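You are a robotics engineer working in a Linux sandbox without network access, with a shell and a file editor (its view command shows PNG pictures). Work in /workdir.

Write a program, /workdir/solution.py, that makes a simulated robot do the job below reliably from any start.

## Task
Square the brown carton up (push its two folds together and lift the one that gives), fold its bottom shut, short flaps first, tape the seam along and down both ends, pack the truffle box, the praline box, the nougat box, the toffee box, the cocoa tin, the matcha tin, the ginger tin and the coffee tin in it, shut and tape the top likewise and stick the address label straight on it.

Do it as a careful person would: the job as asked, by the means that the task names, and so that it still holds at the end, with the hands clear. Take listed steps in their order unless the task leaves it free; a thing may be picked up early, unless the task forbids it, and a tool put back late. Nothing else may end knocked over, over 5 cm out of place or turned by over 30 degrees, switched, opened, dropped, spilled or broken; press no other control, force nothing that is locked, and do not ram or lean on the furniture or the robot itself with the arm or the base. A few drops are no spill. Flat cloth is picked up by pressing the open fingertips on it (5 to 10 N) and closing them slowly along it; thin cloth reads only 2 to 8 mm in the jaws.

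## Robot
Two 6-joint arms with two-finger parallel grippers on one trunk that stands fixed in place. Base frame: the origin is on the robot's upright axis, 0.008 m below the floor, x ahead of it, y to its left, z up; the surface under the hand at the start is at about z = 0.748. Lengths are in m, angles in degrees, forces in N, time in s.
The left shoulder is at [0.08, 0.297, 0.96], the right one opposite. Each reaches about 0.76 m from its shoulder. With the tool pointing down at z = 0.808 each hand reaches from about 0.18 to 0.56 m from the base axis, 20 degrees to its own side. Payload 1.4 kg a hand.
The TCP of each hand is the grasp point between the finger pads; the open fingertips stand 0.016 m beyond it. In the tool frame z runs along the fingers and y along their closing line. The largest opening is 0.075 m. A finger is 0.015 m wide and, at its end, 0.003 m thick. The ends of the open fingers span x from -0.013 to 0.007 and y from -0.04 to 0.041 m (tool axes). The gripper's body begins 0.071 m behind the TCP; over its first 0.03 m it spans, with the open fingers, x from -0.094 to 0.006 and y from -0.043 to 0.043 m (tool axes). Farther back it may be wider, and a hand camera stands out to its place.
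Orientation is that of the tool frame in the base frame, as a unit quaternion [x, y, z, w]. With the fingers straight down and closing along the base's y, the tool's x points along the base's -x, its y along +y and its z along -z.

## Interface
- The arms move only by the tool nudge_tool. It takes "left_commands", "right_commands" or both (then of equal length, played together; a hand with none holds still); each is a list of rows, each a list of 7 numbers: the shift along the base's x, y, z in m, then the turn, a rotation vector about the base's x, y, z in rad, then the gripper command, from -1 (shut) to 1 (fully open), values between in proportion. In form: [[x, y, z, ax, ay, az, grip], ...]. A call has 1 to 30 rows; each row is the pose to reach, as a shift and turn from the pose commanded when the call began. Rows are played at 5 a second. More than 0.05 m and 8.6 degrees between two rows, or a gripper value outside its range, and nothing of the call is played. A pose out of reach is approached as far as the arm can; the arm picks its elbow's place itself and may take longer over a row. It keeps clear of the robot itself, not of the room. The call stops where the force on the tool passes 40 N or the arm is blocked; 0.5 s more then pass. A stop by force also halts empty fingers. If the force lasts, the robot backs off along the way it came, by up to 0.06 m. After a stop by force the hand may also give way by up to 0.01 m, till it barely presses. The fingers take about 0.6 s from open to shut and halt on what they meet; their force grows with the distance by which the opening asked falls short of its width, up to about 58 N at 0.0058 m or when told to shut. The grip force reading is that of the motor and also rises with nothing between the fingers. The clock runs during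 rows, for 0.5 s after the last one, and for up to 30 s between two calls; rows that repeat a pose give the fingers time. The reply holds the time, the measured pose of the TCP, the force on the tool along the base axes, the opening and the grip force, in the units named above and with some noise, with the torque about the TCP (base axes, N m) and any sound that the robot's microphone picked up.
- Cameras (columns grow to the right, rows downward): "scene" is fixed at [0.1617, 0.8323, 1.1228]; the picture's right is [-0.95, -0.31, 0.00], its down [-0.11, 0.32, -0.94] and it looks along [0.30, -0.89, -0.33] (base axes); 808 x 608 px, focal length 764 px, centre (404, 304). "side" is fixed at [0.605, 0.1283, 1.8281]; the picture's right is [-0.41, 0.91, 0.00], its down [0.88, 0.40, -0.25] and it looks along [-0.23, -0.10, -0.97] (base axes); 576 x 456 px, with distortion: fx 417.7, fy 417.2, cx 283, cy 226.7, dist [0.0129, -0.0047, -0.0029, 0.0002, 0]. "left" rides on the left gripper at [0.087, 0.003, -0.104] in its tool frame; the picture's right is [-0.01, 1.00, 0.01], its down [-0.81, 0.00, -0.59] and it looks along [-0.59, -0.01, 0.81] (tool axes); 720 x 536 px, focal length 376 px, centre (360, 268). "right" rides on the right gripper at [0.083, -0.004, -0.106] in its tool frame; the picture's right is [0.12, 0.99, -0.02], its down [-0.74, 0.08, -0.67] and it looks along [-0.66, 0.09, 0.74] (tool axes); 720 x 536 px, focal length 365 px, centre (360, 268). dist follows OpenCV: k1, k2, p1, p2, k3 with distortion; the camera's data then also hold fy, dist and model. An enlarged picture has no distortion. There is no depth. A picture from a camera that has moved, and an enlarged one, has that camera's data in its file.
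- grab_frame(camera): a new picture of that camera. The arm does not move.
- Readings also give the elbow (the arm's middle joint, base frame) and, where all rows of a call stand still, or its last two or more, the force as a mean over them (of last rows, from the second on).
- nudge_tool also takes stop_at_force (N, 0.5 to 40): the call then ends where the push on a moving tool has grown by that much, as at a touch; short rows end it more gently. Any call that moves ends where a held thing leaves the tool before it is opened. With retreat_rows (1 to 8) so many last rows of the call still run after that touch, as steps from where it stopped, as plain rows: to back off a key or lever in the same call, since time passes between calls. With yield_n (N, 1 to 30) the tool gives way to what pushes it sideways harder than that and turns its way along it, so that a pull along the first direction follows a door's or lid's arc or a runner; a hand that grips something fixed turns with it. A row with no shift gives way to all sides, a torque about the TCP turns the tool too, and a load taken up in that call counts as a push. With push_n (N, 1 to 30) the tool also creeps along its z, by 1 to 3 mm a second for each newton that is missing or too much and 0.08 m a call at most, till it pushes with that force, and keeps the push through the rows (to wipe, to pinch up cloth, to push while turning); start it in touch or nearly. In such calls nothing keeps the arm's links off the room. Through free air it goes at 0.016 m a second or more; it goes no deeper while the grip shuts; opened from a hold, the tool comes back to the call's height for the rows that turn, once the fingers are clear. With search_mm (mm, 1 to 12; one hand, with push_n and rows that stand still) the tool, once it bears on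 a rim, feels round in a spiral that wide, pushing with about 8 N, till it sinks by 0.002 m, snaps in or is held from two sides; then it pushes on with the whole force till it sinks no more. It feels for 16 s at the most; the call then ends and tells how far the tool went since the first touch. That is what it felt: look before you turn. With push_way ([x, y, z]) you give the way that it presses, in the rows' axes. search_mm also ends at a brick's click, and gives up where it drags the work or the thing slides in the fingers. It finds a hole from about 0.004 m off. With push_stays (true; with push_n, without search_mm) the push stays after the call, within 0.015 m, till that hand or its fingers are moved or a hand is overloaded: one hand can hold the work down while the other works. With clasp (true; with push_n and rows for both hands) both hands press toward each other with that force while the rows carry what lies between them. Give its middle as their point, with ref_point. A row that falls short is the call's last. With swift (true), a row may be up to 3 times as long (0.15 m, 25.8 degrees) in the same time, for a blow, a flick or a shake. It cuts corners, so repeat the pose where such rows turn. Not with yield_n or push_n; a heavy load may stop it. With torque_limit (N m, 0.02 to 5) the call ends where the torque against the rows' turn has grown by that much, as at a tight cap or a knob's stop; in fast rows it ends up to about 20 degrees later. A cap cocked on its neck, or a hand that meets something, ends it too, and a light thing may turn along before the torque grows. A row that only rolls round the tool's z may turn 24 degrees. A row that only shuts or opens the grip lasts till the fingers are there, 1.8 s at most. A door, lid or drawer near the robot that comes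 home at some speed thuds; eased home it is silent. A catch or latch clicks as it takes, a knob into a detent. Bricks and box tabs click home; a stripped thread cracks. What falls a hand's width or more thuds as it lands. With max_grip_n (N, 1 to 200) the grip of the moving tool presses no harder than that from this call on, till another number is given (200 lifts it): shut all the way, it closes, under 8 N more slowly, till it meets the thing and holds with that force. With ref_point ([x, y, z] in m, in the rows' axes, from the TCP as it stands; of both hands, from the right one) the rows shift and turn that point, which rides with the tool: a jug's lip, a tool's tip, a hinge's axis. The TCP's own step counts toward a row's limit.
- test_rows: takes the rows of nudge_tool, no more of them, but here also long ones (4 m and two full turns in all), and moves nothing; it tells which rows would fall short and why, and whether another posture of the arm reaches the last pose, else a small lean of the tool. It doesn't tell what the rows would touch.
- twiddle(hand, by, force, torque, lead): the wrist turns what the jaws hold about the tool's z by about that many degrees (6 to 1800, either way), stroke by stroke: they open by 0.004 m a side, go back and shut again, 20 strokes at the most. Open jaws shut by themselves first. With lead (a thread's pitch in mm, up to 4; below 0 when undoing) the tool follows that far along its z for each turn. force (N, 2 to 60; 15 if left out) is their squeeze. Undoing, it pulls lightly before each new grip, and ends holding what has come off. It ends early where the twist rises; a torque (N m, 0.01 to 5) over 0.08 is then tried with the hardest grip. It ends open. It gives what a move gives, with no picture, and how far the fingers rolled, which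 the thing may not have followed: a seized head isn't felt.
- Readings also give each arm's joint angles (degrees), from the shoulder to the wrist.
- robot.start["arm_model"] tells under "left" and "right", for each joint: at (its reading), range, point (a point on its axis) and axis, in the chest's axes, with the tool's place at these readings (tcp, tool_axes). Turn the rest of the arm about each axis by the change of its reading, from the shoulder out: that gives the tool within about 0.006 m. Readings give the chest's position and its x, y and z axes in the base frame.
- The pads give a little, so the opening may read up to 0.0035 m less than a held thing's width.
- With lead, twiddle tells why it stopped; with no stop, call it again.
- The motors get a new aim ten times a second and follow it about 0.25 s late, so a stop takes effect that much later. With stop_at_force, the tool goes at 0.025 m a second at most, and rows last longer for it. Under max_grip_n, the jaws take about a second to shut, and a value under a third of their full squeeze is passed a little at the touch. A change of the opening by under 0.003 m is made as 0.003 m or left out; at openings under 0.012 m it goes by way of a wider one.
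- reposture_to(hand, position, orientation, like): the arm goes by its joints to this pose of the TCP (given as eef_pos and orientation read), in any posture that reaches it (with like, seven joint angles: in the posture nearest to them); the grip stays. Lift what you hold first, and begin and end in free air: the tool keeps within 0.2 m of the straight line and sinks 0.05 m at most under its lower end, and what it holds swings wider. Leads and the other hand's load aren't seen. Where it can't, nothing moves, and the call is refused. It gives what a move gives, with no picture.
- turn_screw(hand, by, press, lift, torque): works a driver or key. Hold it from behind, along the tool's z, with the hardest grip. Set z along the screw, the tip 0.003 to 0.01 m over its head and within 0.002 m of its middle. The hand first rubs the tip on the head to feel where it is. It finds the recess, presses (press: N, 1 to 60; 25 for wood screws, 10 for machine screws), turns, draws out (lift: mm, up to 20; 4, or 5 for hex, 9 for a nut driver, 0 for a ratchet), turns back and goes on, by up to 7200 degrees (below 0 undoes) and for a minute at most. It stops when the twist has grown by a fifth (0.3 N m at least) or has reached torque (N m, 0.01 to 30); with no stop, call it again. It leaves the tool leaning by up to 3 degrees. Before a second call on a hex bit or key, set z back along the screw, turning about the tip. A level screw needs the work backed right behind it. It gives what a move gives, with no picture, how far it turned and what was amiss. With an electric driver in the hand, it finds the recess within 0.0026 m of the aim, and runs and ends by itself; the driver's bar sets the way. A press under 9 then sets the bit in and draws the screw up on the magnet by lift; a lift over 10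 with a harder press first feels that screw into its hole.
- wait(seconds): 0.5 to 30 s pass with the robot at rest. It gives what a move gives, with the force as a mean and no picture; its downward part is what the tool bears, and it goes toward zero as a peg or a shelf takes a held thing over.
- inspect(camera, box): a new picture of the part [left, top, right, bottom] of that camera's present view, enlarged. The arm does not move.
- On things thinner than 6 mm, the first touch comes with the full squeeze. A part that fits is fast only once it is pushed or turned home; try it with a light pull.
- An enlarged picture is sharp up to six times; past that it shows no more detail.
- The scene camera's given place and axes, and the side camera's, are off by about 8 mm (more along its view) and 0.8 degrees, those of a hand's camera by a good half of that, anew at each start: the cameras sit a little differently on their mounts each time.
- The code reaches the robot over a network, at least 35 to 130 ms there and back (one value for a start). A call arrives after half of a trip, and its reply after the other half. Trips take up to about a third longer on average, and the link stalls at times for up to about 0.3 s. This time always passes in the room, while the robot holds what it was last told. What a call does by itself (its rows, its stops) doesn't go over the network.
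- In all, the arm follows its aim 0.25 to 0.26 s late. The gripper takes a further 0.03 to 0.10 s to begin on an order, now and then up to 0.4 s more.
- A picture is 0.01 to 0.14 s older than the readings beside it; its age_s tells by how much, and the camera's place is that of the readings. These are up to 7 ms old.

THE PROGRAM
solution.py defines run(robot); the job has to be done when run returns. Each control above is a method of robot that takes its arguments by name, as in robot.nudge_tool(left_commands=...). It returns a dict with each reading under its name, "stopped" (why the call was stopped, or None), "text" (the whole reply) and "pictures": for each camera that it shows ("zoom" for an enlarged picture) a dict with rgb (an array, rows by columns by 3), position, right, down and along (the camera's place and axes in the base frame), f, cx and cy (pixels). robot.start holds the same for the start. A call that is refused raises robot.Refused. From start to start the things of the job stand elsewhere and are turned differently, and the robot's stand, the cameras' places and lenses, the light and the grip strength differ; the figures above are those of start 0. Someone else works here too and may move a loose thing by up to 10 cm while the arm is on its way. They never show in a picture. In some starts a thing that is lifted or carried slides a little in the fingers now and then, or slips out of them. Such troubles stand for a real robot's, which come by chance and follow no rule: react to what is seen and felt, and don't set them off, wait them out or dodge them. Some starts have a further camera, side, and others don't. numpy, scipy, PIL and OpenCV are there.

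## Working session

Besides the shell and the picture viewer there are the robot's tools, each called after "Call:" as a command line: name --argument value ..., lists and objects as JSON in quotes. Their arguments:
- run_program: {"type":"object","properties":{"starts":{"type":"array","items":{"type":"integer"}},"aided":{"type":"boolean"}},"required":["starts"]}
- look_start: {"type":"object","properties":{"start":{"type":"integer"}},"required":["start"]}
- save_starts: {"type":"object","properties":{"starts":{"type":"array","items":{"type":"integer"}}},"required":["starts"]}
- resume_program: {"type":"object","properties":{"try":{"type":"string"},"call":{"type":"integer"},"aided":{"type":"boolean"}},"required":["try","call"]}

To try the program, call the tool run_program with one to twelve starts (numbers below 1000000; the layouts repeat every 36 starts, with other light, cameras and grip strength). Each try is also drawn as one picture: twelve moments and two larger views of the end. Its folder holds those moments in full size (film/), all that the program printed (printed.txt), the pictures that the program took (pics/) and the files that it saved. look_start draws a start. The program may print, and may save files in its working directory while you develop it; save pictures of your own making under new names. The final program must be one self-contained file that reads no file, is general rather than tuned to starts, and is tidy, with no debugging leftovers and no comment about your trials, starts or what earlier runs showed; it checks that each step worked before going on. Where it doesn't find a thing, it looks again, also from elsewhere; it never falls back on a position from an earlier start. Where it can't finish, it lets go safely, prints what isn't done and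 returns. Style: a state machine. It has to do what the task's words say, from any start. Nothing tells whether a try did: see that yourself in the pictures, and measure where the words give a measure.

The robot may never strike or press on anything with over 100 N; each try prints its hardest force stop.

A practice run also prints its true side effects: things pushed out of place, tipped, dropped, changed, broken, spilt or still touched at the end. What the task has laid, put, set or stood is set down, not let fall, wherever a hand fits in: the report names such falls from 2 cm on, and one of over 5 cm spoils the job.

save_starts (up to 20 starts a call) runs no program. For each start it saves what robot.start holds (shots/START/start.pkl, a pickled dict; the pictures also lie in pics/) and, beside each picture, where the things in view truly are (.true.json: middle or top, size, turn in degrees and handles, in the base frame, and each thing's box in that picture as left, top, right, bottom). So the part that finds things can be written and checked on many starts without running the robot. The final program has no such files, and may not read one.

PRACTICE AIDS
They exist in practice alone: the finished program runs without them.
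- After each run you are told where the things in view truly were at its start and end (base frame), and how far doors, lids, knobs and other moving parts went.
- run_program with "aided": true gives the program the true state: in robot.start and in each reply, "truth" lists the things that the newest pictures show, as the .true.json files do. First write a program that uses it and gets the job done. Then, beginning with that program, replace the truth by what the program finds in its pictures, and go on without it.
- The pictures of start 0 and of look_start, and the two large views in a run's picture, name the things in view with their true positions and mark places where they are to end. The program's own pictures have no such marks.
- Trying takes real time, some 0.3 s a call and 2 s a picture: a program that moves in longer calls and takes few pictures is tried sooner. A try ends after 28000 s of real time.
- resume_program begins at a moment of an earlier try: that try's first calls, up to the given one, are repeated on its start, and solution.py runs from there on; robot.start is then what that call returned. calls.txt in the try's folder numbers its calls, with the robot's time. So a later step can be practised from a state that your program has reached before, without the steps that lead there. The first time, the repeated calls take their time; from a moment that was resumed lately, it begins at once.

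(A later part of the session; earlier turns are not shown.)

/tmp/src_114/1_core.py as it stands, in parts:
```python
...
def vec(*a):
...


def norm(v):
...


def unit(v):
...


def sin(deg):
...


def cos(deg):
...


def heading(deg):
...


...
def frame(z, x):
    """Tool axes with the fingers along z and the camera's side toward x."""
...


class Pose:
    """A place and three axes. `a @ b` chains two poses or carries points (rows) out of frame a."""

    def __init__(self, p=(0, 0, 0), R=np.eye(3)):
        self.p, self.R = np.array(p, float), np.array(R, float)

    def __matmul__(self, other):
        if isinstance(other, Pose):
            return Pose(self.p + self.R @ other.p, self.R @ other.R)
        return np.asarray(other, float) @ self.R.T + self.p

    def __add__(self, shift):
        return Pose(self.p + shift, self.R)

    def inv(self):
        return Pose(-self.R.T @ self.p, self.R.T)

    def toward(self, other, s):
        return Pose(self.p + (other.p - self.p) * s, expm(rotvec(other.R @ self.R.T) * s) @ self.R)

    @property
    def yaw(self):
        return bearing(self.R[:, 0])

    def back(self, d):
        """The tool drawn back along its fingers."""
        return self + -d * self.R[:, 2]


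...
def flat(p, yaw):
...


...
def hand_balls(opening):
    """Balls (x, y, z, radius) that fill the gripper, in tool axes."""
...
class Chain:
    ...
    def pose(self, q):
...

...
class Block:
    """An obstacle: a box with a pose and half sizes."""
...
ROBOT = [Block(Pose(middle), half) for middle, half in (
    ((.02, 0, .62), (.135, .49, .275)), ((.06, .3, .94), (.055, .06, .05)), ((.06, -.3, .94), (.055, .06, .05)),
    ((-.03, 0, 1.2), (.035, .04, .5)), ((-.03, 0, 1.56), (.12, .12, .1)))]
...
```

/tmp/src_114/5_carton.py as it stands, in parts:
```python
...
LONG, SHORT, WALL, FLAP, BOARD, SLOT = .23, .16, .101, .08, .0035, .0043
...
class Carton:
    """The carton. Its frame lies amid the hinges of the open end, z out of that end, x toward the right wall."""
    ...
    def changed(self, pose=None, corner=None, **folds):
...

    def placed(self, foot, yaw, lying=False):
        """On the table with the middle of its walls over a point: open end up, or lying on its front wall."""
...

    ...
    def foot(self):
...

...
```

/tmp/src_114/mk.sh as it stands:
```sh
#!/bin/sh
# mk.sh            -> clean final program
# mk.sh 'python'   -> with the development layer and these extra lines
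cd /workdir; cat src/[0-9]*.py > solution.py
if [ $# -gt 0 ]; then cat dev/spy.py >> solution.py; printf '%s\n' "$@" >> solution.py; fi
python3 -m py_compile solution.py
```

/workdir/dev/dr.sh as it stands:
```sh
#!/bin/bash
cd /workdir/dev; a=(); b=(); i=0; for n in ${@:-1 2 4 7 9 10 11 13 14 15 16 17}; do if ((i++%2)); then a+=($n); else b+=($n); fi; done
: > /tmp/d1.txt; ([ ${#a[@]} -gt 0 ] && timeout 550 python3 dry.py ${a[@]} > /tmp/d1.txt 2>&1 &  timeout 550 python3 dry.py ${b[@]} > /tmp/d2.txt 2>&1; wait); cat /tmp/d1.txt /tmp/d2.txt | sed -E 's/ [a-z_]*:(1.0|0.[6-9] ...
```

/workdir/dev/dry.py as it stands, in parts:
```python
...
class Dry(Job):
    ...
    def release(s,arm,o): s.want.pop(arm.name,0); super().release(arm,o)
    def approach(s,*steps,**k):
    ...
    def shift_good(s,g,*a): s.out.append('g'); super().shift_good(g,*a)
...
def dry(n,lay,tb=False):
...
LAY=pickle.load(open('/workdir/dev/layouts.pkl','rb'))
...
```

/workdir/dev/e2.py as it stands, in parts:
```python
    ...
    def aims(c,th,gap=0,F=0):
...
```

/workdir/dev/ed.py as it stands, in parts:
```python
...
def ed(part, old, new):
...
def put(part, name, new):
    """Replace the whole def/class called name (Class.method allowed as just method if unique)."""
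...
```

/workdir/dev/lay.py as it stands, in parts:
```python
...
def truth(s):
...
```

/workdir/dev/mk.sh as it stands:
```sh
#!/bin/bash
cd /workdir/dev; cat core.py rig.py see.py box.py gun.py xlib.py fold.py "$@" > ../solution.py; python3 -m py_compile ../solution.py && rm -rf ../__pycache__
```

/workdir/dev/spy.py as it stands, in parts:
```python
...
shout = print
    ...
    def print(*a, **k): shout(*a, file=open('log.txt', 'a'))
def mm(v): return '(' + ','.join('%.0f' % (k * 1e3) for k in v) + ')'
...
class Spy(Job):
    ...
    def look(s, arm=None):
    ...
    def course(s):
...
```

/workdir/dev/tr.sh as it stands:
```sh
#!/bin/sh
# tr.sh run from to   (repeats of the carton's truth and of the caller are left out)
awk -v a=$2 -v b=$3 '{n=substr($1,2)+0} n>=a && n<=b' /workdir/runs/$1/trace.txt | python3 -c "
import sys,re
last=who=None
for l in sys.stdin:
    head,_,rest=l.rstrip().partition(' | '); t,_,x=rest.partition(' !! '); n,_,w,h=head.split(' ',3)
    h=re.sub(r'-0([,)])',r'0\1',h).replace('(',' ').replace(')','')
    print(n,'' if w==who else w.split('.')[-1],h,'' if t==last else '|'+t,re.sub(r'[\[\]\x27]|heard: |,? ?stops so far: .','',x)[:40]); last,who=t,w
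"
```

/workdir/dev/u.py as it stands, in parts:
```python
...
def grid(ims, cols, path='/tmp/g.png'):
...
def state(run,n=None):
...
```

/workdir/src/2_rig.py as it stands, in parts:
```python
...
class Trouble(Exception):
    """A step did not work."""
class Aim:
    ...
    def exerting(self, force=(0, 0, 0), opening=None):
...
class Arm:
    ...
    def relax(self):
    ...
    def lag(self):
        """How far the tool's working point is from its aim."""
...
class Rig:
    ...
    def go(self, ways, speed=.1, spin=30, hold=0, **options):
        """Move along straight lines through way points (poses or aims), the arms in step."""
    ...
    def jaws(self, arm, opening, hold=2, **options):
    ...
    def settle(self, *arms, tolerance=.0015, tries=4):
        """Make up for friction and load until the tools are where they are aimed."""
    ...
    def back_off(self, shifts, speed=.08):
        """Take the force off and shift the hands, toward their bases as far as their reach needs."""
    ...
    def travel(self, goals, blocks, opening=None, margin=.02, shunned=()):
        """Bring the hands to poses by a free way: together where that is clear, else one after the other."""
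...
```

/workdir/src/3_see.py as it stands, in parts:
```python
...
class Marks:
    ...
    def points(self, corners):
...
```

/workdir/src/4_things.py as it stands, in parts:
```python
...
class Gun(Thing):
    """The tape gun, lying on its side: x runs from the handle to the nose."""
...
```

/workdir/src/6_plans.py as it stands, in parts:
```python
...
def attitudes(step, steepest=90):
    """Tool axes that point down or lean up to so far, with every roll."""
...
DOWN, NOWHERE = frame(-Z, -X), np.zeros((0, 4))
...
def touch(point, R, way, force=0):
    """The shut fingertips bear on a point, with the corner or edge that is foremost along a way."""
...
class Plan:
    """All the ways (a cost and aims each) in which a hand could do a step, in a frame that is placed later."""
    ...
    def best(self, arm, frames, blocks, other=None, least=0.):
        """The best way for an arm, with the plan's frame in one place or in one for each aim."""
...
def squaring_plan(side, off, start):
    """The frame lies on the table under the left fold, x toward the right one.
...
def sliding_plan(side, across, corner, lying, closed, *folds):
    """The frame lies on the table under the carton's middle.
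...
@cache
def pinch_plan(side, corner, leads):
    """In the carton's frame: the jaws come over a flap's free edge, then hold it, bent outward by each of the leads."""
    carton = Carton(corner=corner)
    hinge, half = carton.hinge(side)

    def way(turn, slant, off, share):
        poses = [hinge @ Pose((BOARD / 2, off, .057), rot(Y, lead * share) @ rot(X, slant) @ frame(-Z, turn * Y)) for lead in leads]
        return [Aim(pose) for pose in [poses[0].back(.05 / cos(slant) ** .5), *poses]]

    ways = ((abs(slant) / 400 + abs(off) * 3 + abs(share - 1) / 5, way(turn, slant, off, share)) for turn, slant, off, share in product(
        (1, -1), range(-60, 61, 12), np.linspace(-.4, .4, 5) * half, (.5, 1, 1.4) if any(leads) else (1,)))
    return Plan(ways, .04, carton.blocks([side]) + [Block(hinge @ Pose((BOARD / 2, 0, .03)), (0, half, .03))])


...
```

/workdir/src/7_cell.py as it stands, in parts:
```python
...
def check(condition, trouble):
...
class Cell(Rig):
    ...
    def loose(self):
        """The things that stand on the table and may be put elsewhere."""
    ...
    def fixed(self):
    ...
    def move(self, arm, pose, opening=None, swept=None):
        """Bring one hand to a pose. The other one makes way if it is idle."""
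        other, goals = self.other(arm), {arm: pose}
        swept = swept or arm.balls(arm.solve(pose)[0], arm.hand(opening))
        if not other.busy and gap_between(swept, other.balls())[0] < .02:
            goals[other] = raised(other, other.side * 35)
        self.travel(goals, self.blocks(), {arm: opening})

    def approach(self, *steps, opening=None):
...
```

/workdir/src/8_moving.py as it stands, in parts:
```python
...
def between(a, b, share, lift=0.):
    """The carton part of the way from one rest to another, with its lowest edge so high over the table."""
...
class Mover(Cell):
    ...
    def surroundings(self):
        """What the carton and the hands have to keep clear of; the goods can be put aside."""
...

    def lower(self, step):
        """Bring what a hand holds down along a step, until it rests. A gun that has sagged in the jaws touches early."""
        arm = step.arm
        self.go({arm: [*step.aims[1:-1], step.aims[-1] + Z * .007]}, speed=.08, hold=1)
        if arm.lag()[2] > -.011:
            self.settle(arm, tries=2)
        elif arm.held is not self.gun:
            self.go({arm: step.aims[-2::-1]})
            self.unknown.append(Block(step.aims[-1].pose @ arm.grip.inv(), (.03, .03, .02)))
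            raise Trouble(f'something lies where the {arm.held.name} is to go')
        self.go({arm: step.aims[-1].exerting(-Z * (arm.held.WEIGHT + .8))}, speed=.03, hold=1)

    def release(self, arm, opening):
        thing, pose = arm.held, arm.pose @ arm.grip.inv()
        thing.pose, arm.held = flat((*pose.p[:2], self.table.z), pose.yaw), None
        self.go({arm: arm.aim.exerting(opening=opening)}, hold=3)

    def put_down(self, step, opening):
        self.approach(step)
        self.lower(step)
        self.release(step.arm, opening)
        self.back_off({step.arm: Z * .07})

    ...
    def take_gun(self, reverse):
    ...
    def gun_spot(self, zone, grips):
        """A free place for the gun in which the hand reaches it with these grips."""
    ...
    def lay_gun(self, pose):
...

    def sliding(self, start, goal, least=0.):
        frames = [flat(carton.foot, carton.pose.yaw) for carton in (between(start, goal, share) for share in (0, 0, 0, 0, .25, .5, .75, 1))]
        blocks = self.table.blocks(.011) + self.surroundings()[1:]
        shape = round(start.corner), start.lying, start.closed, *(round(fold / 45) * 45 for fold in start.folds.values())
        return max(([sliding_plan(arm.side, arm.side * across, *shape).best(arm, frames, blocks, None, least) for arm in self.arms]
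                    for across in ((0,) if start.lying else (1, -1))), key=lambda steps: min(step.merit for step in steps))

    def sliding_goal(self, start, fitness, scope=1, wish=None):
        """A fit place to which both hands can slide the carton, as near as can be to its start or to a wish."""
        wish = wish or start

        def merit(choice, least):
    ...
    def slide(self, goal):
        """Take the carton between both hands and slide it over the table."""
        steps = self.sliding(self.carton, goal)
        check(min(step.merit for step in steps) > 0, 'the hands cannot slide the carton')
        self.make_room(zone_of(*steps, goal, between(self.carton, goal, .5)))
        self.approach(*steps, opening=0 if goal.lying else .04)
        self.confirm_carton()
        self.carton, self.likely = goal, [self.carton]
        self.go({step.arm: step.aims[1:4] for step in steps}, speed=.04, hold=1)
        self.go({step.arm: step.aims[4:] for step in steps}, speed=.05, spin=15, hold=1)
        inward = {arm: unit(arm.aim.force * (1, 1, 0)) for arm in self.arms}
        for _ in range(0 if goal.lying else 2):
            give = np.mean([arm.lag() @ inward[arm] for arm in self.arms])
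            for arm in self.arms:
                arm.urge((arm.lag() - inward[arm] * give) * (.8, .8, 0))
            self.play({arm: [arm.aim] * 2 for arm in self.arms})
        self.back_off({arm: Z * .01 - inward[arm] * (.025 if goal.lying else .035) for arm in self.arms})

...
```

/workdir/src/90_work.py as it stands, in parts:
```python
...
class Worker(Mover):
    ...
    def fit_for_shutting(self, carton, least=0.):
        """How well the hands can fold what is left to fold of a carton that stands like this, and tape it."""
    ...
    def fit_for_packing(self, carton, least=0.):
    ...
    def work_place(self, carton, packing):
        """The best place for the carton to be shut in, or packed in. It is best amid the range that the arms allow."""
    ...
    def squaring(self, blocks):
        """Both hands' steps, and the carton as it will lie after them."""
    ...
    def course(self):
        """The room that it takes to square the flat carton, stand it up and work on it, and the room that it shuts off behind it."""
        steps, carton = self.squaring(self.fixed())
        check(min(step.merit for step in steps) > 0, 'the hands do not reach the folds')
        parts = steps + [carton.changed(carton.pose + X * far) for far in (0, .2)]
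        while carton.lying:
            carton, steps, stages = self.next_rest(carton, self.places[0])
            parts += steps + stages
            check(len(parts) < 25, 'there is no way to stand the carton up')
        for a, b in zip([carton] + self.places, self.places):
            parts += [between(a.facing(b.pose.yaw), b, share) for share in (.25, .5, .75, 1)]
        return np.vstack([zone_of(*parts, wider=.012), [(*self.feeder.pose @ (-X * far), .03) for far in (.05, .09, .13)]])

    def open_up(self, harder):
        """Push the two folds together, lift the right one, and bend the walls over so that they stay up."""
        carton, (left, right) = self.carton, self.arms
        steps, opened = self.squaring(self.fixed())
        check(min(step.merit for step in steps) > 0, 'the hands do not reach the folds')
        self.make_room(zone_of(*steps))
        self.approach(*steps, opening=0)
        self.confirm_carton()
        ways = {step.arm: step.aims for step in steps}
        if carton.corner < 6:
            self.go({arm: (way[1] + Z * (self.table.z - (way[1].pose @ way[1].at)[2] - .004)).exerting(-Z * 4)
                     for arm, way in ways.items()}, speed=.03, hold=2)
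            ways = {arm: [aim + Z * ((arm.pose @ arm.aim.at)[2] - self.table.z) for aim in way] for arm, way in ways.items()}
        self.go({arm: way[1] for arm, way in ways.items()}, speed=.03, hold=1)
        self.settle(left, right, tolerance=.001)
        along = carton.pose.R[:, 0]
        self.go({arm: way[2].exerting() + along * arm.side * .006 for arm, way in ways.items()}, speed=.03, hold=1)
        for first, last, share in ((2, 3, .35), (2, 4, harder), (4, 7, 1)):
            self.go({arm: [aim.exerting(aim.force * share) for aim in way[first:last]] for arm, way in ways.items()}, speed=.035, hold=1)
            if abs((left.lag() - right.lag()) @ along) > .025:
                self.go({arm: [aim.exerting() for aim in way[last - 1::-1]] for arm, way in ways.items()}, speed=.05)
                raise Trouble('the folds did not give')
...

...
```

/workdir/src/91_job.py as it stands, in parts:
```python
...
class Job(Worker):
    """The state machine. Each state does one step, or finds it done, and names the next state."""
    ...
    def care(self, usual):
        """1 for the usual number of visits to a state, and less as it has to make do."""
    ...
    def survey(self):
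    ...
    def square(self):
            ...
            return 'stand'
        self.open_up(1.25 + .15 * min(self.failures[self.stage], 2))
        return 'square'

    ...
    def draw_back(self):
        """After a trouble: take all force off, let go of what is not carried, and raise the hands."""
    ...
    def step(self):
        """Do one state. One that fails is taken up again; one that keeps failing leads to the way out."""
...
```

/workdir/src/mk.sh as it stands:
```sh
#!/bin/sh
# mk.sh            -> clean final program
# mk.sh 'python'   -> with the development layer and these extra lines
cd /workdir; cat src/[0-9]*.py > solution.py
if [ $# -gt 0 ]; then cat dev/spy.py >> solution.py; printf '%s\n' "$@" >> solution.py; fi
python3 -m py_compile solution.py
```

```bash
cd /workdir; grep -n -A3 "^def unit" src/1_core.py; dev/q <<'E'
from ed import *
ed(6,'''@cache
def pinch_plan(''','''@cache
def pressing_plan(side, middle):
    """Like sliding_plan, for the flat carton: the shut fingertips press on it, on their side of a line across it."""
    def way(x, y, R):
        aim = touch(vec(x, y, 2 * BOARD), R, -Z)
        return [aim + Z * .035, aim + Z * .01, aim] + [aim.exerting(-Z * 7)] * 5

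    xs = [x for x in middle - side * vec(.08, .13) if abs(x) < .18]
    return Plan(((1.3 + R[2, 2] + abs(y) - abs(x - middle) * 2.3, way(x, y, R)) for x, y, R in product(xs, (-.08, 0, .08), attitudes(20, 40))),
                0, [Block(Pose(X * middle), (.005, .2, .3))])


@cache
def pinch_plan(''')
ed(5,'''    @property
    def middle(self):''','''    @property
    def collapsed(self):
        return self.corner < 6

    @property
    def middle(self):''')
put(8,'Mover.sliding','''    def sliding(self, start, goal, least=0.):
        frames = [flat(carton.foot, carton.pose.yaw) for carton in (between(start, goal, share) for share in (0, 0, 0, 0, .25, .5, .75, 1))]
        blocks = self.table.blocks(.011) + self.surroundings()[1:]
        shape = round(start.corner), start.lying, start.closed, *(round(fold / 45) * 45 for fold in start.folds.values())
        if start.collapsed:
            pairs = [[pressing_plan(arm.side, middle) for arm in self.arms] for middle in (0, -.09, .09)]
        else:
            pairs = [[sliding_plan(arm.side, arm.side * across, *shape) for arm in self.arms] for across in ((0,) if start.lying else (1, -1))]
        return max(([plan.best(arm, frames, blocks, None, least) for plan, arm in zip(pair, self.arms)] for pair in pairs),
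                   key=lambda steps: min(step.merit for step in steps))
''')
ed(8,"""        inward = {arm: unit(arm.aim.force * (1, 1, 0)) for arm in self.arms}
""","""        if goal.collapsed:
            return self.back_off(dict.fromkeys(self.arms, Z * .035))
        inward = {arm: unit(arm.aim.force * (1, 1, 0)) for arm in self.arms}
""")
put(90,'Worker.squaring','''    def squaring(self, carton):
        """Both hands' steps, and the carton as it will lie after them."""
        fold = carton.pose @ (vec(-LONG / 2, 0, -WALL / 2) - heading(carton.corner) * SHORT / 2)
        base, start = flat((*fold[:2], self.table.z), carton.pose.yaw), 2 if carton.collapsed else round(carton.corner)
        options = [[squaring_plan(arm.side, off, start).best(arm, base, self.table.blocks(.011) + self.fixed()[1:]) for arm in self.arms]
                   for off in (0, -.02, .02, -.035, .035)]
        return (max(options, key=lambda steps: round(min(step.merit for step in steps) * 4 + .4)),
                carton.changed(None, 75).placed(base @ (X * .18), base.yaw, True))

    def fit_for_squaring(self, carton, least=0.):
        return min(step.merit for step in self.squaring(carton)[0])

    def squaring_place(self, care=1.):
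        """Where the flat carton is squared: where it lies, unless the hands hardly reach it there."""
        carton = self.carton
        if not carton.collapsed or self.fit_for_squaring(carton) > .22 * care:
            return carton
        return self.sliding_goal(carton, self.fit_for_squaring, 1, carton.placed(carton.foot, -85, True))
''')
ed(90,"""        steps, carton = self.squaring(self.fixed())
        check(min(step.merit for step in steps) > 0, 'the hands do not reach the folds')
        parts = steps + [carton.changed(carton.pose + X * far) for far in (0, .2)]
""","""        place = self.squaring_place()
        steps, carton = self.squaring(place)
        parts = steps + [carton.changed(carton.pose + X * far) for far in (0, .2)]
        if place is not self.carton:
            parts += self.sliding(self.carton, place) + [between(self.carton, place, share) for share in (.5, 1)]
""")
ed(90,"steps, opened = self.squaring(self.fixed())","steps, opened = self.squaring(carton)")
ed(90,"        if carton.corner < 6:\n","        if carton.collapsed:\n")
ed(91,"""        self.open_up(1.25 + .15 * min(self.failures[self.stage], 2))
""","""        place = self.squaring_place(self.care(2))
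        if place is carton:
            self.open_up(1.25 + .15 * min(self.failures[self.stage], 2))
        else:
            self.slide(place)
""")
E
dev/dr.sh 25 10 23
```

```text
26:def unit(v):
27-    return np.asarray(v, float) / norm(v)
28-
29-
10 ok cpu 34 sim 1757 g g g g g GUN1(.44,-.65,20) prepare:.5/10s S(.46,.05,-85) S(.49,.02,-85) C(.44,.02,-85) C(.43,-.13,-46) stand:.5 g g S(.43,-.13,-76) turn_over:.4/6s C(.42,.05,-120) set_up:.3 pack:.3/3s C(.48,-.13,-44) S(.49,-.10,-44)
25 ok cpu 31 sim 1702 g g D g D GUN1(.35,-.59,28) g g prepare:.1/9s S(.46,.05,-85) S(.49,.02,-85) C(.44,.02,-85) C(.45,-.15,-46) stand:.5 g g S(.43,-.16,-76) turn_over:.4/6s C(.43,.05,-120) set_up:.3 pack:.3 C(.48,-.13,-44)
23 FAIL prepare: there is no room to put the matcha tin aside @['make_room', 'shift_good', 'shift_good', 'set_good_aside'] cpu 11 sim 131 g g g g g g D g g
```

```bash
cd /workdir; grep -n "return_gun" runs/114_start19/log.txt | head -8; dev/tr.sh 114_start19 950 975 | cut -c1-170; grep -n "return_gun" runs/114_start18/log.txt | head -8
```

```text
94:= label -> return_gun #911 1451s cpu84
98:= return_gun -> return_gun #934 1480s cpu89
101:= return_gun -> return_gun #953 1512s cpu89
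102:return_gun: the hand cannot get at the tape gun
103:= return_gun -> draw_back #953 1512s cpu90
106:= take_stock -> return_gun #968 1529s cpu96
107:return_gun: the hand cannot get at the tape gun
108:= return_gun -> draw_back #968 1529s cpu97
#951 release r 376,-296,64 e 1,3,0 F 1,1,1 w45 | | 
#952 back_off r 373,-296,130 e -2,2,-4 F -2,0,-1 w45 |  
#954 draw_back l 431,105,246 e 1,1,-1 F -1,0,0 w75 r 373,-296,131 e 0,1,1 F -1,0,0 w65 |  
#955  l 426,115,311 e 0,2,-4 F -5,2,-4 w75 |  
#956  r 366,-295,224 e 0,0,-3 F 0,-1,-2 w65 |  
#957 travel l 434,101,245 e 1,2,-6 F 2,0,1 w75 r 402,-240,249 e -1,0,0 F -3,1,-1 w75 |  
#961  l 425,130,214 e 2,1,-2 F 4,0,1 w75 r 419,-251,247 e 0,1,0 F -2,1,-1 w75 |  
#965  l 426,131,213 e 1,1,-3 F -1,0,0 w75 r 403,-239,248 e 0,-1,0 F 2,-1,1 w75 |  
#969 draw_back l 427,133,210 e 1,2,-3 F -1,-1,0 w75 r 402,-240,247 e -1,0,-1 F 0,0,0 w75 |  
#970  l 424,147,268 e 1,2,-9 F -1,0,-1 w75 |  
#971  r 397,-248,314 e -1,0,-1 F -3,2,-3 w75 |  
#972 travel l 432,102,241 e -1,2,-9 F 3,0,2 w75 r 404,-239,248 e 0,-1,0 F 1,0,1 w75 |  
104:= label -> return_gun #958 1574s cpu80
107:= return_gun -> return_gun #977 1599s cpu85
109:return_gun: an arm was stopped on its way: stopped in row 24 (right hand): the arm was blocked; the commanded pose is now the measured one
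110:= return_gun -> draw_back #985 1619s cpu85
113:= take_stock -> return_gun #999 1640s cpu87
114:= return_gun -> return_gun #1015 1663s cpu87
115:= return_gun -> clear_hands #1015 1663s cpu87
```

```bash
cd /workdir; dev/tr.sh 114_start19 935 950 | cut -c1-200; echo; dev/tr.sh 114_start18 978 1015 | cut -c1-130; grep -A3 "return_gun -> return_gun #934" runs/114_start19/log.txt | cut -c1-150; dev/q <<'E'
from u import *
for r,ns in (('114_19',(934,953)),('114_18',(977,999,1015))):
  for n in ns:
    j=state(r,n); print(r,n,mm(j.gun.pose.p),round(j.gun.pose.yaw),'home',mm(j.gun_home.p),round(j.gun_home.yaw),'feeder',mm(j.feeder.pose.p),round(j.feeder.pose.yaw))
E
```

```text
#935 travel r 390,-603,74 e 0,4,2 F -4,3,0 w44 | | 
#936 settle r 390,-607,72 e 0,-1,0 F -1,2,0 w44 |  
#938 grasp r 395,-611,14 e 2,-5,2 F 0,0,1 w44 |  
#939 settle r 392,-606,10 e -1,-1,-2 F 0,-1,1 w44 |  
#940 jaws r 392,-606,10 e -2,0,-2 F 0,1,1 w22 |  
#941 back_off r 389,-604,58 e -1,5,-8 F 0,1,-5 w22 |  
#942 travel r 383,-293,79 e 22,-24,22 F -1,-5,12 w22 |  
#943 settle r 382,-291,77 e 21,-23,20 F -10,-7,24 w22 |  
#944  r 379,-290,72 e 19,-22,15 F -11,-10,31 w22 |  
#945  r 379,-290,72 e 18,-21,15 F -9,-10,29 w22 |  
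#946  r 379,-289,72 e 18,-21,15 F -11,-10,28 w22 |  
#947 lower r 378,-294,63 e 0,0,0 F 1,2,-3 w22  stopped in row 2 (right hand): the force
#949  r 375,-299,64 e 0,0,0 F -2,1,2 w22  stopped in row 10 (right hand): the forc

#978 travel r 217,-622,74 e 1,0,2 F 0,-2,1 w45 | | 
#979 settle r 216,-623,72 e 0,-1,0 F 0,0,1 w45 |  
#981 grasp r 220,-627,14 e -1,-1,1 F -1,-1,0 w45 |  
#982 settle r 221,-625,12 e -1,0,-1 F -1,2,0 w45 |  
#983 jaws r 221,-626,12 e 0,0,-1 F -1,2,1 w22 |  
#984 back_off r 220,-622,61 e 3,4,-5 F 1,0,-5 w22 |  
#985 travel r 413,-537,157 e 0,0,0 F -2,0,-1 w22  stopped in row 24 (right hand): the arm 
#987 draw_back l 408,90,222 e 1,0,-5 F -1,0,0 w75 r 415,-539,159 e 2,-1,3 F -1,0,-4 w22 |  
#988  l 409,99,283 e 2,-1,-6 F -3,1,-2 w75 |  
#989  r 414,-537,211 e 1,0,-3 F -1,0,-5 w22 |  
#990 travel l 410,85,227 e 4,0,-7 F 3,0,2 w75 |  
#993 travel r 244,-653,77 e 22,-27,19 F 1,-2,0 w22 |  
#994 settle r 224,-625,62 e 2,1,4 F 1,-1,1 w22 |  
#995  r 223,-624,57 e 1,2,-1 F 1,-1,0 w22 |  
#996 lower r 220,-624,41 e -2,2,21 F -1,2,17 w22 |  
#997  r 220,-624,40 e -2,2,27 F -4,2,26 w22 |  
#998 release r 195,-595,-7 e -26,30,-19 F 0,0,-1 w45 |  
#999 back_off r 197,-596,61 e -25,30,-21 F 0,1,-2 w45 |  
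#1000 travel r 218,-620,69 e -1,4,-3 F 0,0,-1 w45 |  
#1001 settle r 221,-626,72 e 1,-2,0 F 0,0,0 w45 |  
#1003 grasp r 221,-615,19 e 2,-5,7 F -2,0,0 w45 |  
#1004 settle r 218,-609,11 e 0,0,-2 F 0,-1,1 w45 |  
#1005 jaws r 218,-609,11 e 0,0,-2 F 0,-1,1 w22 |  
#1006 back_off r 215,-607,61 e 1,2,-6 F 1,0,-7 w22 |  
#1007 travel r 408,-367,59 e 3,-2,2 F 1,-1,-3 w22 |  
#1008 settle r 405,-365,57 e 0,0,0 F 0,0,-4 w22 |  
#1009 lower r 403,-365,21 e -2,0,2 F 0,0,-4 w22 |  
#1010 settle r 402,-364,17 e -3,1,-2 F -1,0,-3 w22 |  
#1011  r 408,-365,19 e 3,0,0 F 0,0,-4 w22 |  
#1012 lower r 404,-364,9 e 0,1,-3 F -1,-1,0 w22 |  
#1013 release r 404,-363,9 e 0,2,-3 F -2,1,-1 w45 |  
#1014 back_off r 406,-364,76 e 1,1,-6 F 0,0,-2 w45 |  
= return_gun -> return_gun #934 1480s cpu89
  !! 947 put_down.lower stopped in row 2 (right hand): the force on the tool passed its limit at 55 N (the readings are from after the stop); the comm
  !! 949 put_down.lower stopped in row 10 (right hand): the force on the tool passed its limit at 47 N (the readings are from after the stop); the com
= return_gun -> return_gun #953 1512s cpu89
114_19 934 (413,-551,744) 51 home (420,-227,743) 13 feeder (428,-370,741) -1
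114_19 953 (419,-268,744) 20 home (420,-227,743) 13 feeder (428,-370,741) -1
114_18 977 (271,-602,742) 3 home (453,-325,742) 14 feeder (460,-467,741) -1
114_18 999 (274,-601,742) 5 home (453,-325,742) 14 feeder (460,-467,741) -1
114_18 1015 (452,-336,742) 13 home (453,-325,742) 14 feeder (460,-467,741) -1
```

```bash
cd /workdir; sed -n 275,315p src/1_core.py; dev/q <<'E'
from u import *
g=Gun('g'); g.pose=Pose()
for x in (-.065,-.058,-.052,-.045):
    P=Pose((x,-.0175,.026),frame(sin(20)*X-cos(20)*Z,-X))
    for o in (.045,.022):
        b=hand_balls(o); c=P@b[:,:3]
        d=np.hypot(np.maximum(np.hypot(c[:,0]-.036,c[:,1]-.0095)-.0537,0),np.maximum(c[:,2]-.053,0))-b[:,3]; print(x,o,round(d.min()*1e3),end=' | ')
E
```

```text
            Q = np.linspace(a, b, int(np.abs(b - a).max() / .025) + 2)
            wider = np.maximum(np.abs(Q[:, None] - ends).max(2) - .03, 0) * .03
            return all((space.gaps(Q) >= np.minimum((tight + wider).min(1), margin)).all() for space, tight in zip(spaces, tights))

        if free(q0, q1):
            return [q0, q1]
        rng = np.random.default_rng(0)
        low = np.maximum(self.chain.limits[:, 0] + .1, ends.min(0) - .8)
        high = np.minimum(self.chain.limits[:, 1] - .1, ends.max(0) + .8)
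        low[2] = max(low[2], .5)
        trees = [[(q0, None)], [(q1, None)]]
        for i in range(500 if shunned else 2000):
            tree, other = trees[i % 2], trees[1 - i % 2]
            aim = rng.uniform(low, high)
            near = min(tree, key=lambda node: norm(node[0] - aim))
            new = near[0] + (aim - near[0]) * min(1, rng.uniform(.15, .7) / norm(aim - near[0]))
            if not free(near[0], new):
                continue
            tree.append((new, near))
            meet = min(other, key=lambda node: norm(node[0] - new))
            if free(new, meet[0]):
                halves = [[], []]
                for half, node in ((halves[i % 2], tree[-1]), (halves[1 - i % 2], meet)):
                    while node:
                        half.append(node[0])
                        node = node[1]
                return shortened(halves[0][::-1] + halves[1], free, rng)
        return self.route(q0, q1, margin if shunned else margin / 2) if margin > .008 else None


def shortened(way, free, rng):
    for _ in range(60):
        if len(way) < 3:
            break
        i, j = sorted(rng.choice(len(way) - 1, 2, replace=False))
        a, b = (way[k] + (way[k + 1] - way[k]) * rng.uniform() for k in (i, j))
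        if free(way[i], way[j + 1]):
            way = way[:i + 1] + way[j + 1:]
        elif free(a, b):
            way = way[:i + 1] + [a, b] + way[j + 1:]
    return way
-0.065 0.045 16 | -0.065 0.022 17 | -0.058 0.045 13 | -0.058 0.022 14 | -0.052 0.045 10 | -0.052 0.022 11 | -0.045 0.045 3 | -0.045 0.022 4 | 
```

```bash
cd /workdir; dev/q <<'E'
from ed import *
ed(7,"""        self.travel(goals, self.blocks(), {arm: opening})
""","""        sag = [Block(block.pose + Z * .08, block.half) for block in self.feeder.blocks()] if arm.held is self.gun else []
        self.travel(goals, self.blocks(), {arm: opening}, shunned=sag)
""")
ed(7,"""Bring one hand to a pose. The other one makes way if it is idle.""","""Bring one hand to a pose. The other one makes way if it is idle. The gun may sag, so it passes the feeder high up.""")
put(8,'Mover.lower','''    def lower(self, step):
        """Bring what a hand holds down until it rests. A gun that has sagged touches early; eased jaws let it swing back."""
        arm, end = step.arm, step.aims[-1]
        for high in (.045, .025, .007) if arm.held is self.gun else (.007,):
            self.go({arm: end + Z * high}, speed=.08, hold=1)
            if arm.lag()[2] > -.011:
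                self.settle(arm, tries=2)
            elif arm.held is self.gun:
                arm.relax()
                self.jaws(arm, 0, hold=5, max_grip_n=6)
            else:
                self.go({arm: step.aims[0]})
                self.unknown.append(Block(end.pose @ arm.grip.inv(), (.03, .03, .02)))
                raise Trouble(f'something lies where the {arm.held.name} is to go')
        self.go({arm: end.exerting(-Z * (arm.held.WEIGHT + .8))}, speed=.03, hold=1)
''')
ed(8,"""    def put_down(self, step, opening):
        self.approach(step)
""","""    def put_down(self, step, opening):
        self.move(step.arm, step.aims[0].pose, None, step.swept)
""")
E
grep -n "\.lower(" src/*.py
cat > /tmp/hook.py <<'E'
RESUME='114_start1[89]'
def HOOK(job):
    arm=job.right
    def tell(tag):
        job.look(); job.look(arm); t=job.truth['red tape gun']; shout(job.n,tag,'tilt',t['tilt'],mm(job.G@vec(*t['centre'])),t['yaw'],'lag',mm(-arm.lag()),'rel',mm(arm.pose.inv()@(job.G@vec(*t['centre']))))
    job.places=[job.work_place(Carton(),False)]
    home=job.gun.pose; spot=job.gun_spot(NOWHERE,(False,True))
    low=job.lower
    def lower(step):
        tell(' over'); low(step)
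    job.lower=lower
    for k,(goal,loosen) in enumerate(((spot,0),(home,0),(spot,0),(home,0),(spot,12),(home,12))):
        try:
            job.take_gun(False)
            if loosen:
                job.back_off({arm:Z*.03}); job.jaws(arm,0,hold=5,max_grip_n=loosen); job.jaws(arm,0,hold=4,max_grip_n=200)
            tell('lifted'); job.lay_gun(goal); tell('  laid %s'%mm(goal.p))
        except Trouble as e:
            shout(e); job.draw_back()
            if arm.held: job.lay_gun(job.gun.pose)
    job.state=None
E
src/mk.sh "$(cat /tmp/hook.py)"
```

```text
src/8_moving.py:97:        self.lower(step)
```

Call:
resume_program --try "114_start19" --call 43 --aided true

```text
start 19: the program ran to its end; ended at 223 s after 148 calls; force stops 0; side effects: none; picture: runs/120_start19/film.png
truly, at the start (base frame, m): brown carton middle [0.384, 0.155, 0.744], turned -73.0 degrees; truffle box middle [0.269, 0.327, 0.76], turned -170.0 degrees; brown carton inside top [0.342, 0.141, 0.826], turned -73.0 degrees; praline box middle [0.608, 0.138, 0.76], turned -50.0 degrees; nougat box middle [0.555, 0.471, 0.76], turned 29.0 degrees; toffee box middle [0.468, 0.406, 0.76], turned 89.0 degrees; cocoa tin middle [0.269, 0.424, 0.761], turned -67.0 degrees; matcha tin middle [0.289, 0.534, 0.761], turned -170.0 degrees; ginger tin middle [0.627, 0.275, 0.761], turned 98.0 degrees; coffee tin middle [0.348, 0.402, 0.761], turned -29.0 degrees; address label middle [0.435, -0.362, 0.818], turned -90.0 degrees; brown carton back bottom flap middle [0.345, -0.025, 0.754], turned to 0.0 degrees (shut 90.0, open 0.0); brown carton front bottom flap middle [0.297, 0.127, 0.744], turned to 0.0 degrees (shut 90.0, open 0.0); brown carton left bottom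 flap middle [0.29, 0.162, 0.751], turned to 0.0 degrees (shut 90.0, open 0.0); brown carton back wall middle [0.432, 0.002, 0.754], turned to 178.0 degrees (shut 90.0, open 0.0); brown carton left wall middle [0.374, 0.188, 0.751], turned to 2.0 degrees (shut 90.0, open 0.0)
truly, at the end (base frame, m): brown carton middle [0.384, 0.155, 0.744], turned -73.0 degrees; truffle box middle [0.269, 0.327, 0.76], turned -170.0 degrees; brown carton inside top [0.342, 0.141, 0.826], turned -73.0 degrees; praline box middle [0.608, 0.138, 0.76], turned -50.0 degrees; nougat box middle [0.555, 0.471, 0.76], turned 29.0 degrees; toffee box middle [0.468, 0.406, 0.76], turned 89.0 degrees; cocoa tin middle [0.269, 0.424, 0.761], turned -67.0 degrees; matcha tin middle [0.289, 0.534, 0.761], turned -170.0 degrees; ginger tin middle [0.627, 0.275, 0.761], turned 98.0 degrees; coffee tin middle [0.348, 0.402, 0.761], turned -29.0 degrees; address label middle [0.435, -0.362, 0.818], turned -90.0 degrees; red tape gun middle [0.42, -0.226, 0.771], turned 12.0 degrees; brown carton left wall middle [0.374, 0.188, 0.751], turned to 2.0 degrees (shut 90.0, open 0.0); brown carton left bottom flap middle [0.29, 0.162, 0.751], turned to 0.0 degrees (shut 90.0, open 0.0); label feeder middle [0.468, -0.362, 0.78], turned -90.0 degrees; brown carton front bottom flap middle [0.297, 0.127, 0.744], turned to 0.0 degrees (shut 90.0, open 0.0)
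truly, parts that move: brown carton back bottom flap turns from 90 (shut) to 0 (open) degrees: 0 at the start, 0 to 0 on the way, 0 at the end; brown carton front bottom flap turns from 90 (shut) to 0 (open) degrees: 0 at the start, 0 to 0 on the way, 0 at the end; brown carton left bottom flap turns from 90 (shut) to 0 (open) degrees: 0 at the start, 0 to 0 on the way, 0 at the end; brown carton back wall turns from 90 (shut) to 0 (open) degrees: 178 at the start, 178 to 178 on the way, 178 at the end; brown carton left wall turns from 90 (shut) to 0 (open) degrees: 2 at the start, 2 to 2 on the way, 2 at the end; brown carton back top flap turns from 90 (shut) to 0 (open) degrees: 0 at the start, 0 to 0 on the way, 0 at the end; brown carton left top flap turns from 90 (shut) to 0 (open) degrees: 0 at the start, 0 to 0 on the way, 0 at the end; brown carton front top flap turns from 90 (shut) to 0 (open) degrees: 0 at the start, 0 to 0 on the way, 0 at the end
resumed 114_start19 43
52 lifted tilt 1 (415,-226,820) 13.0 lag (-2,-0,-4) rel (-64,19,22)
55  over tilt 1 (424,-550,816) 53.0 lag (-2,1,2) rel (-66,13,24)
65   laid (418,-551,744) tilt 0 (425,-549,771) 53.0 lag (-1,3,-10) rel (-44,10,79)
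74 lifted tilt 1 (422,-547,819) 53.0 lag (-2,5,-7) rel (-67,11,22)
78  over tilt 1 (422,-221,818) 14.0 lag (0,1,0) rel (-66,20,20)
87   laid (418,-226,743) tilt 0 (421,-224,771) 13.0 lag (-3,-0,-6) rel (-46,18,83)
96 lifted tilt 0 (417,-225,823) 13.0 lag (0,0,-3) rel (-67,20,21)
99  over tilt 1 (426,-549,819) 52.0 lag (-2,0,3) rel (-69,12,23)
112   laid (418,-551,744) tilt 0 (426,-549,771) 52.0 lag (-2,3,-8) rel (-45,9,81)
121 lifted tilt 1 (423,-548,818) 52.0 lag (-1,5,-8) rel (-67,11,22)
125  over tilt 1 (422,-223,817) 13.0 lag (-0,0,-1) rel (-66,19,20)
134   laid (418,-226,743) tilt 0 (422,-224,771) 13.0 lag (-1,-1,-6) rel (-45,19,82)
147 lifted tilt 25 (418,-226,830) 13.0 lag (5,0,-0) rel (-53,19,45)
151  over tilt 22 (443,-557,818) 49.0 lag (18,-3,25) rel (-54,11,45)
162   laid (418,-551,744) tilt 0 (431,-553,771) 51.0 lag (-2,2,-4) rel (-44,3,85)
173 lifted tilt 24 (431,-557,829) 51.0 lag (4,2,-4) rel (-55,12,42)
177  over tilt 16 (432,-217,811) 15.0 lag (13,5,7) rel (-59,19,35)
191   laid (418,-226,743) tilt 0 (420,-226,771) 12.0 lag (-49,-5,-20) rel (-103,10,68)
done 0 {} 191
```

```bash
cd /workdir; dev/tr.sh 120_start19 148 160 | cut -c1-100; dev/tr.sh 120_start19 174 191 | cut -c1-100; dev/tr.sh 120_start19 97 112 | cut -c1-100
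```

```text
#149 travel r 415,-609,82 e 18,-3,25 F -3,2,1 w22 | | 
#152 lower r 415,-609,82 e 18,-3,25 F -2,1,1 w22 |  
#153 jaws r 412,-610,75 e 14,-3,19 F -1,1,-1 w22 |  
#154 lower r 408,-608,49 e 10,-1,12 F 0,-1,-1 w23 |  
#155 jaws r 408,-608,49 e 10,-1,12 F 1,-1,-2 w23 |  
#156 lower r 407,-608,32 e 10,-1,13 F -2,1,0 w23 |  
#157 jaws r 407,-608,33 e 10,-1,14 F -1,0,-1 w23 |  
#158 lower r 402,-605,16 e 5,1,4 F 0,0,1 w22 |  
#159 release r 396,-606,10 e -1,0,-2 F 1,-1,-1 w45 |  
#160 back_off r 395,-605,78 e -2,2,-4 F -4,4,-1 w45 |  
#175 travel r 380,-250,64 e 13,5,7 F 3,2,-3 w22 | | 
#178 lower r 380,-251,64 e 13,5,7 F 1,1,-3 w22 |  
#179 settle r 379,-251,63 e 13,4,6 F -1,0,-2 w22 |  
#180  r 376,-254,62 e 10,1,5 F 1,1,0 w22 |  
#181 lower r 380,-256,47 e 13,0,10 F -1,0,1 w22 |  
#182 settle r 377,-256,40 e 10,-1,3 F 0,1,0 w22 |  
#183  r 370,-257,36 e 3,-1,-1 F 1,0,0 w22 |  
#184 lower r 367,-258,18 e 0,-2,-1 F 0,0,1 w22 |  
#185 settle r 366,-257,17 e -1,-2,-2 F 1,0,0 w22 |  
#186  r 366,-258,17 e -1,-2,-2 F 0,0,1 w22 |  
#187 lower r 362,-257,9 e -4,-1,-3 F 1,-2,2 w22 |  
#188 release r 343,-259,3 e -24,-3,-9 F 2,0,1 w45 |  
#189 back_off r 318,-261,62 e -49,-5,-20 F -1,0,-1 w45 |  
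#97 travel r 396,-607,60 e -2,0,3 F -2,3,-3 w22 | | 
#100 lower r 396,-607,60 e -1,0,3 F -2,2,-4 w22 |  
#101 settle r 397,-607,57 e 0,0,0 F -5,7,-3 w22 |  
#102 lower r 399,-609,40 e 2,-2,3 F 1,0,-4 w22 |  
#103 settle r 396,-605,33 e -1,2,-4 F 1,-1,-4 w22 |  
#104  r 396,-606,35 e -1,1,-2 F -1,1,-5 w22 |  
#105 lower r 400,-609,23 e 2,-3,4 F 1,0,-3 w22 |  
#106 settle r 395,-605,17 e -2,2,-2 F -4,3,-3 w22 |  
#107  r 398,-605,17 e 1,2,-2 F -4,3,-4 w22 |  
#108 lower r 396,-605,11 e -2,2,-1 F -1,1,1 w22 |  
#109 release r 396,-605,9 e -2,2,-3 F -1,1,0 w45 |  
#110 back_off r 396,-604,74 e -2,3,-8 F -2,2,-2 w45 |  
```

```bash
cd /workdir; dev/q <<'E'
from ed import *
put(8,'Mover.lower','''    def lower_good(self, step):
        """Bring a good down to just over the table, and up again if it meets something before."""
        arm, (above, end) = step.arm, step.aims
        self.approach(step)
        self.go({arm: end + Z * .007}, speed=.08, hold=1)
        if arm.lag()[2] < -.011:
            self.go({arm: above})
            self.unknown.append(Block(end.pose @ arm.grip.inv(), (.03, .03, .02)))
            raise Trouble(f'something lies where the {arm.held.name} is to go')
        self.settle(arm, tries=2)

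    def lower_gun(self, step):
        """A gun that has sagged in the jaws touches early. They then ease, so that it swings back."""
        arm, (above, end) = step.arm, step.aims
        self.move(arm, above.pose, None, step.swept)
        for aim in (above, end + Z * .025, end + Z * .007):
            self.go({arm: aim}, speed=.08, hold=1)
            if arm.lag()[2] < -.006 and norm(arm.lag()) > .012:
                self.jaws(arm, 0, hold=5, max_grip_n=6)
''')
put(8,'Mover.put_down','''    def put_down(self, step, opening):
        arm = step.arm
        (self.lower_gun if arm.held is self.gun else self.lower_good)(step)
        self.go({arm: step.aims[-1].exerting(-Z * (arm.held.WEIGHT + .8))}, speed=.03, hold=1)
        self.release(arm, opening)
        self.back_off({arm: Z * .07})
''')
E
dev/q <<'E'
from dry import *
def sg(s,g,*a):
    p=g.pose.p; Job.shift_good(s,g,*a); print(s.state,g.name,mm(p[:2]),mm(g.pose.p[:2]))
Dry.shift_good=sg
j=dry(23,LAY[23]); print([(mm(p.foot[:2]),round(p.pose.yaw)) for p in j.places], j.fit_for_shutting(j.places[0]), j.fit_for_packing(j.places[1]), j.fit_for_shutting(j.places[2]))
p=j.squaring_place(); print(mm(p.foot),p.pose.yaw,j.fit_for_squaring(p),[s.merit for s in j.sliding(j.carton,p)])
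E
cat >> dev/u.py <<'E'
def plot(j,zone=None,cartons=(),px=700):
    im=np.full((int(1.15*px),int(1.7*px),3),60,np.uint8)
    def P(p): p=np.atleast_2d(p); return np.round(np.column_stack([(.8-p[:,1])*px,(.95-p[:,0])*px])).astype(np.int32)
    def blk(b,c,t=-1):
        h=cv2.convexHull(P(b.pose@(np.array(list(product((1,-1),repeat=3)))*b.half)))
        cv2.fillPoly(im,[h],c) if t<0 else cv2.polylines(im,[h],True,c,t)
    blk(j.table.blocks()[0],(170,170,170))
    if zone is not None:
        for b in zone[zone[:,2]-zone[:,3]<j.table.z+.08]: cv2.circle(im,tuple(P(b[:3])[0].tolist()),max(int(b[3]*px),1),(150,200,230),-1)
    for b in j.fixed()[1:]: blk(b,(120,80,40))
    for t in j.loose():
        for b in t.blocks(): blk(b,(0,0,220) if t is j.gun else (0,150,0))
    for i,c in enumerate([j.carton,*cartons]): cv2.polylines(im,[cv2.convexHull(P(c.points()))],True,(20,70,130) if not i else (200,0,200),2 if not i else 1)
    for b in ROBOT[:4]: blk(b,(0,0,0),1)
    return im
E
dev/q <<'E'
from dry import *
j=Dry(23,LAY[23]); j.survey(); j.places = [j.work_place(Carton(closed=closed), packing) for closed, packing in ((False, False), (True, True), (True, False))]
grid([plot(j,j.course(),j.places+[j.squaring_place()])],1)
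E
```

```text
prepare coffee tin (405,158) (470,245)
prepare toffee box (445,97) (515,290)
prepare ginger tin (495,-72) (590,215)
prepare nougat box (611,31) (590,125)
prepare praline box (499,-205) (530,230)
prepare truffle box (697,22) (673,32)
prepare matcha tin (577,-181) (365,110)
23 FAIL prepare: there is no room to put the matcha tin aside @['make_room', 'sg', 'shift_good', 'set_good_aside'] cpu 13 sim 131 survey:1.0 D
[('(430,-130)', -46), ('(415,35)', -120), ('(505,-85)', -41)] 0.5542816318615361 0.7390537555988884 0.6234576201020867
(370,-160,748) -85.0 1.0 [0.9405340947088365, 0.922193691444608]
```

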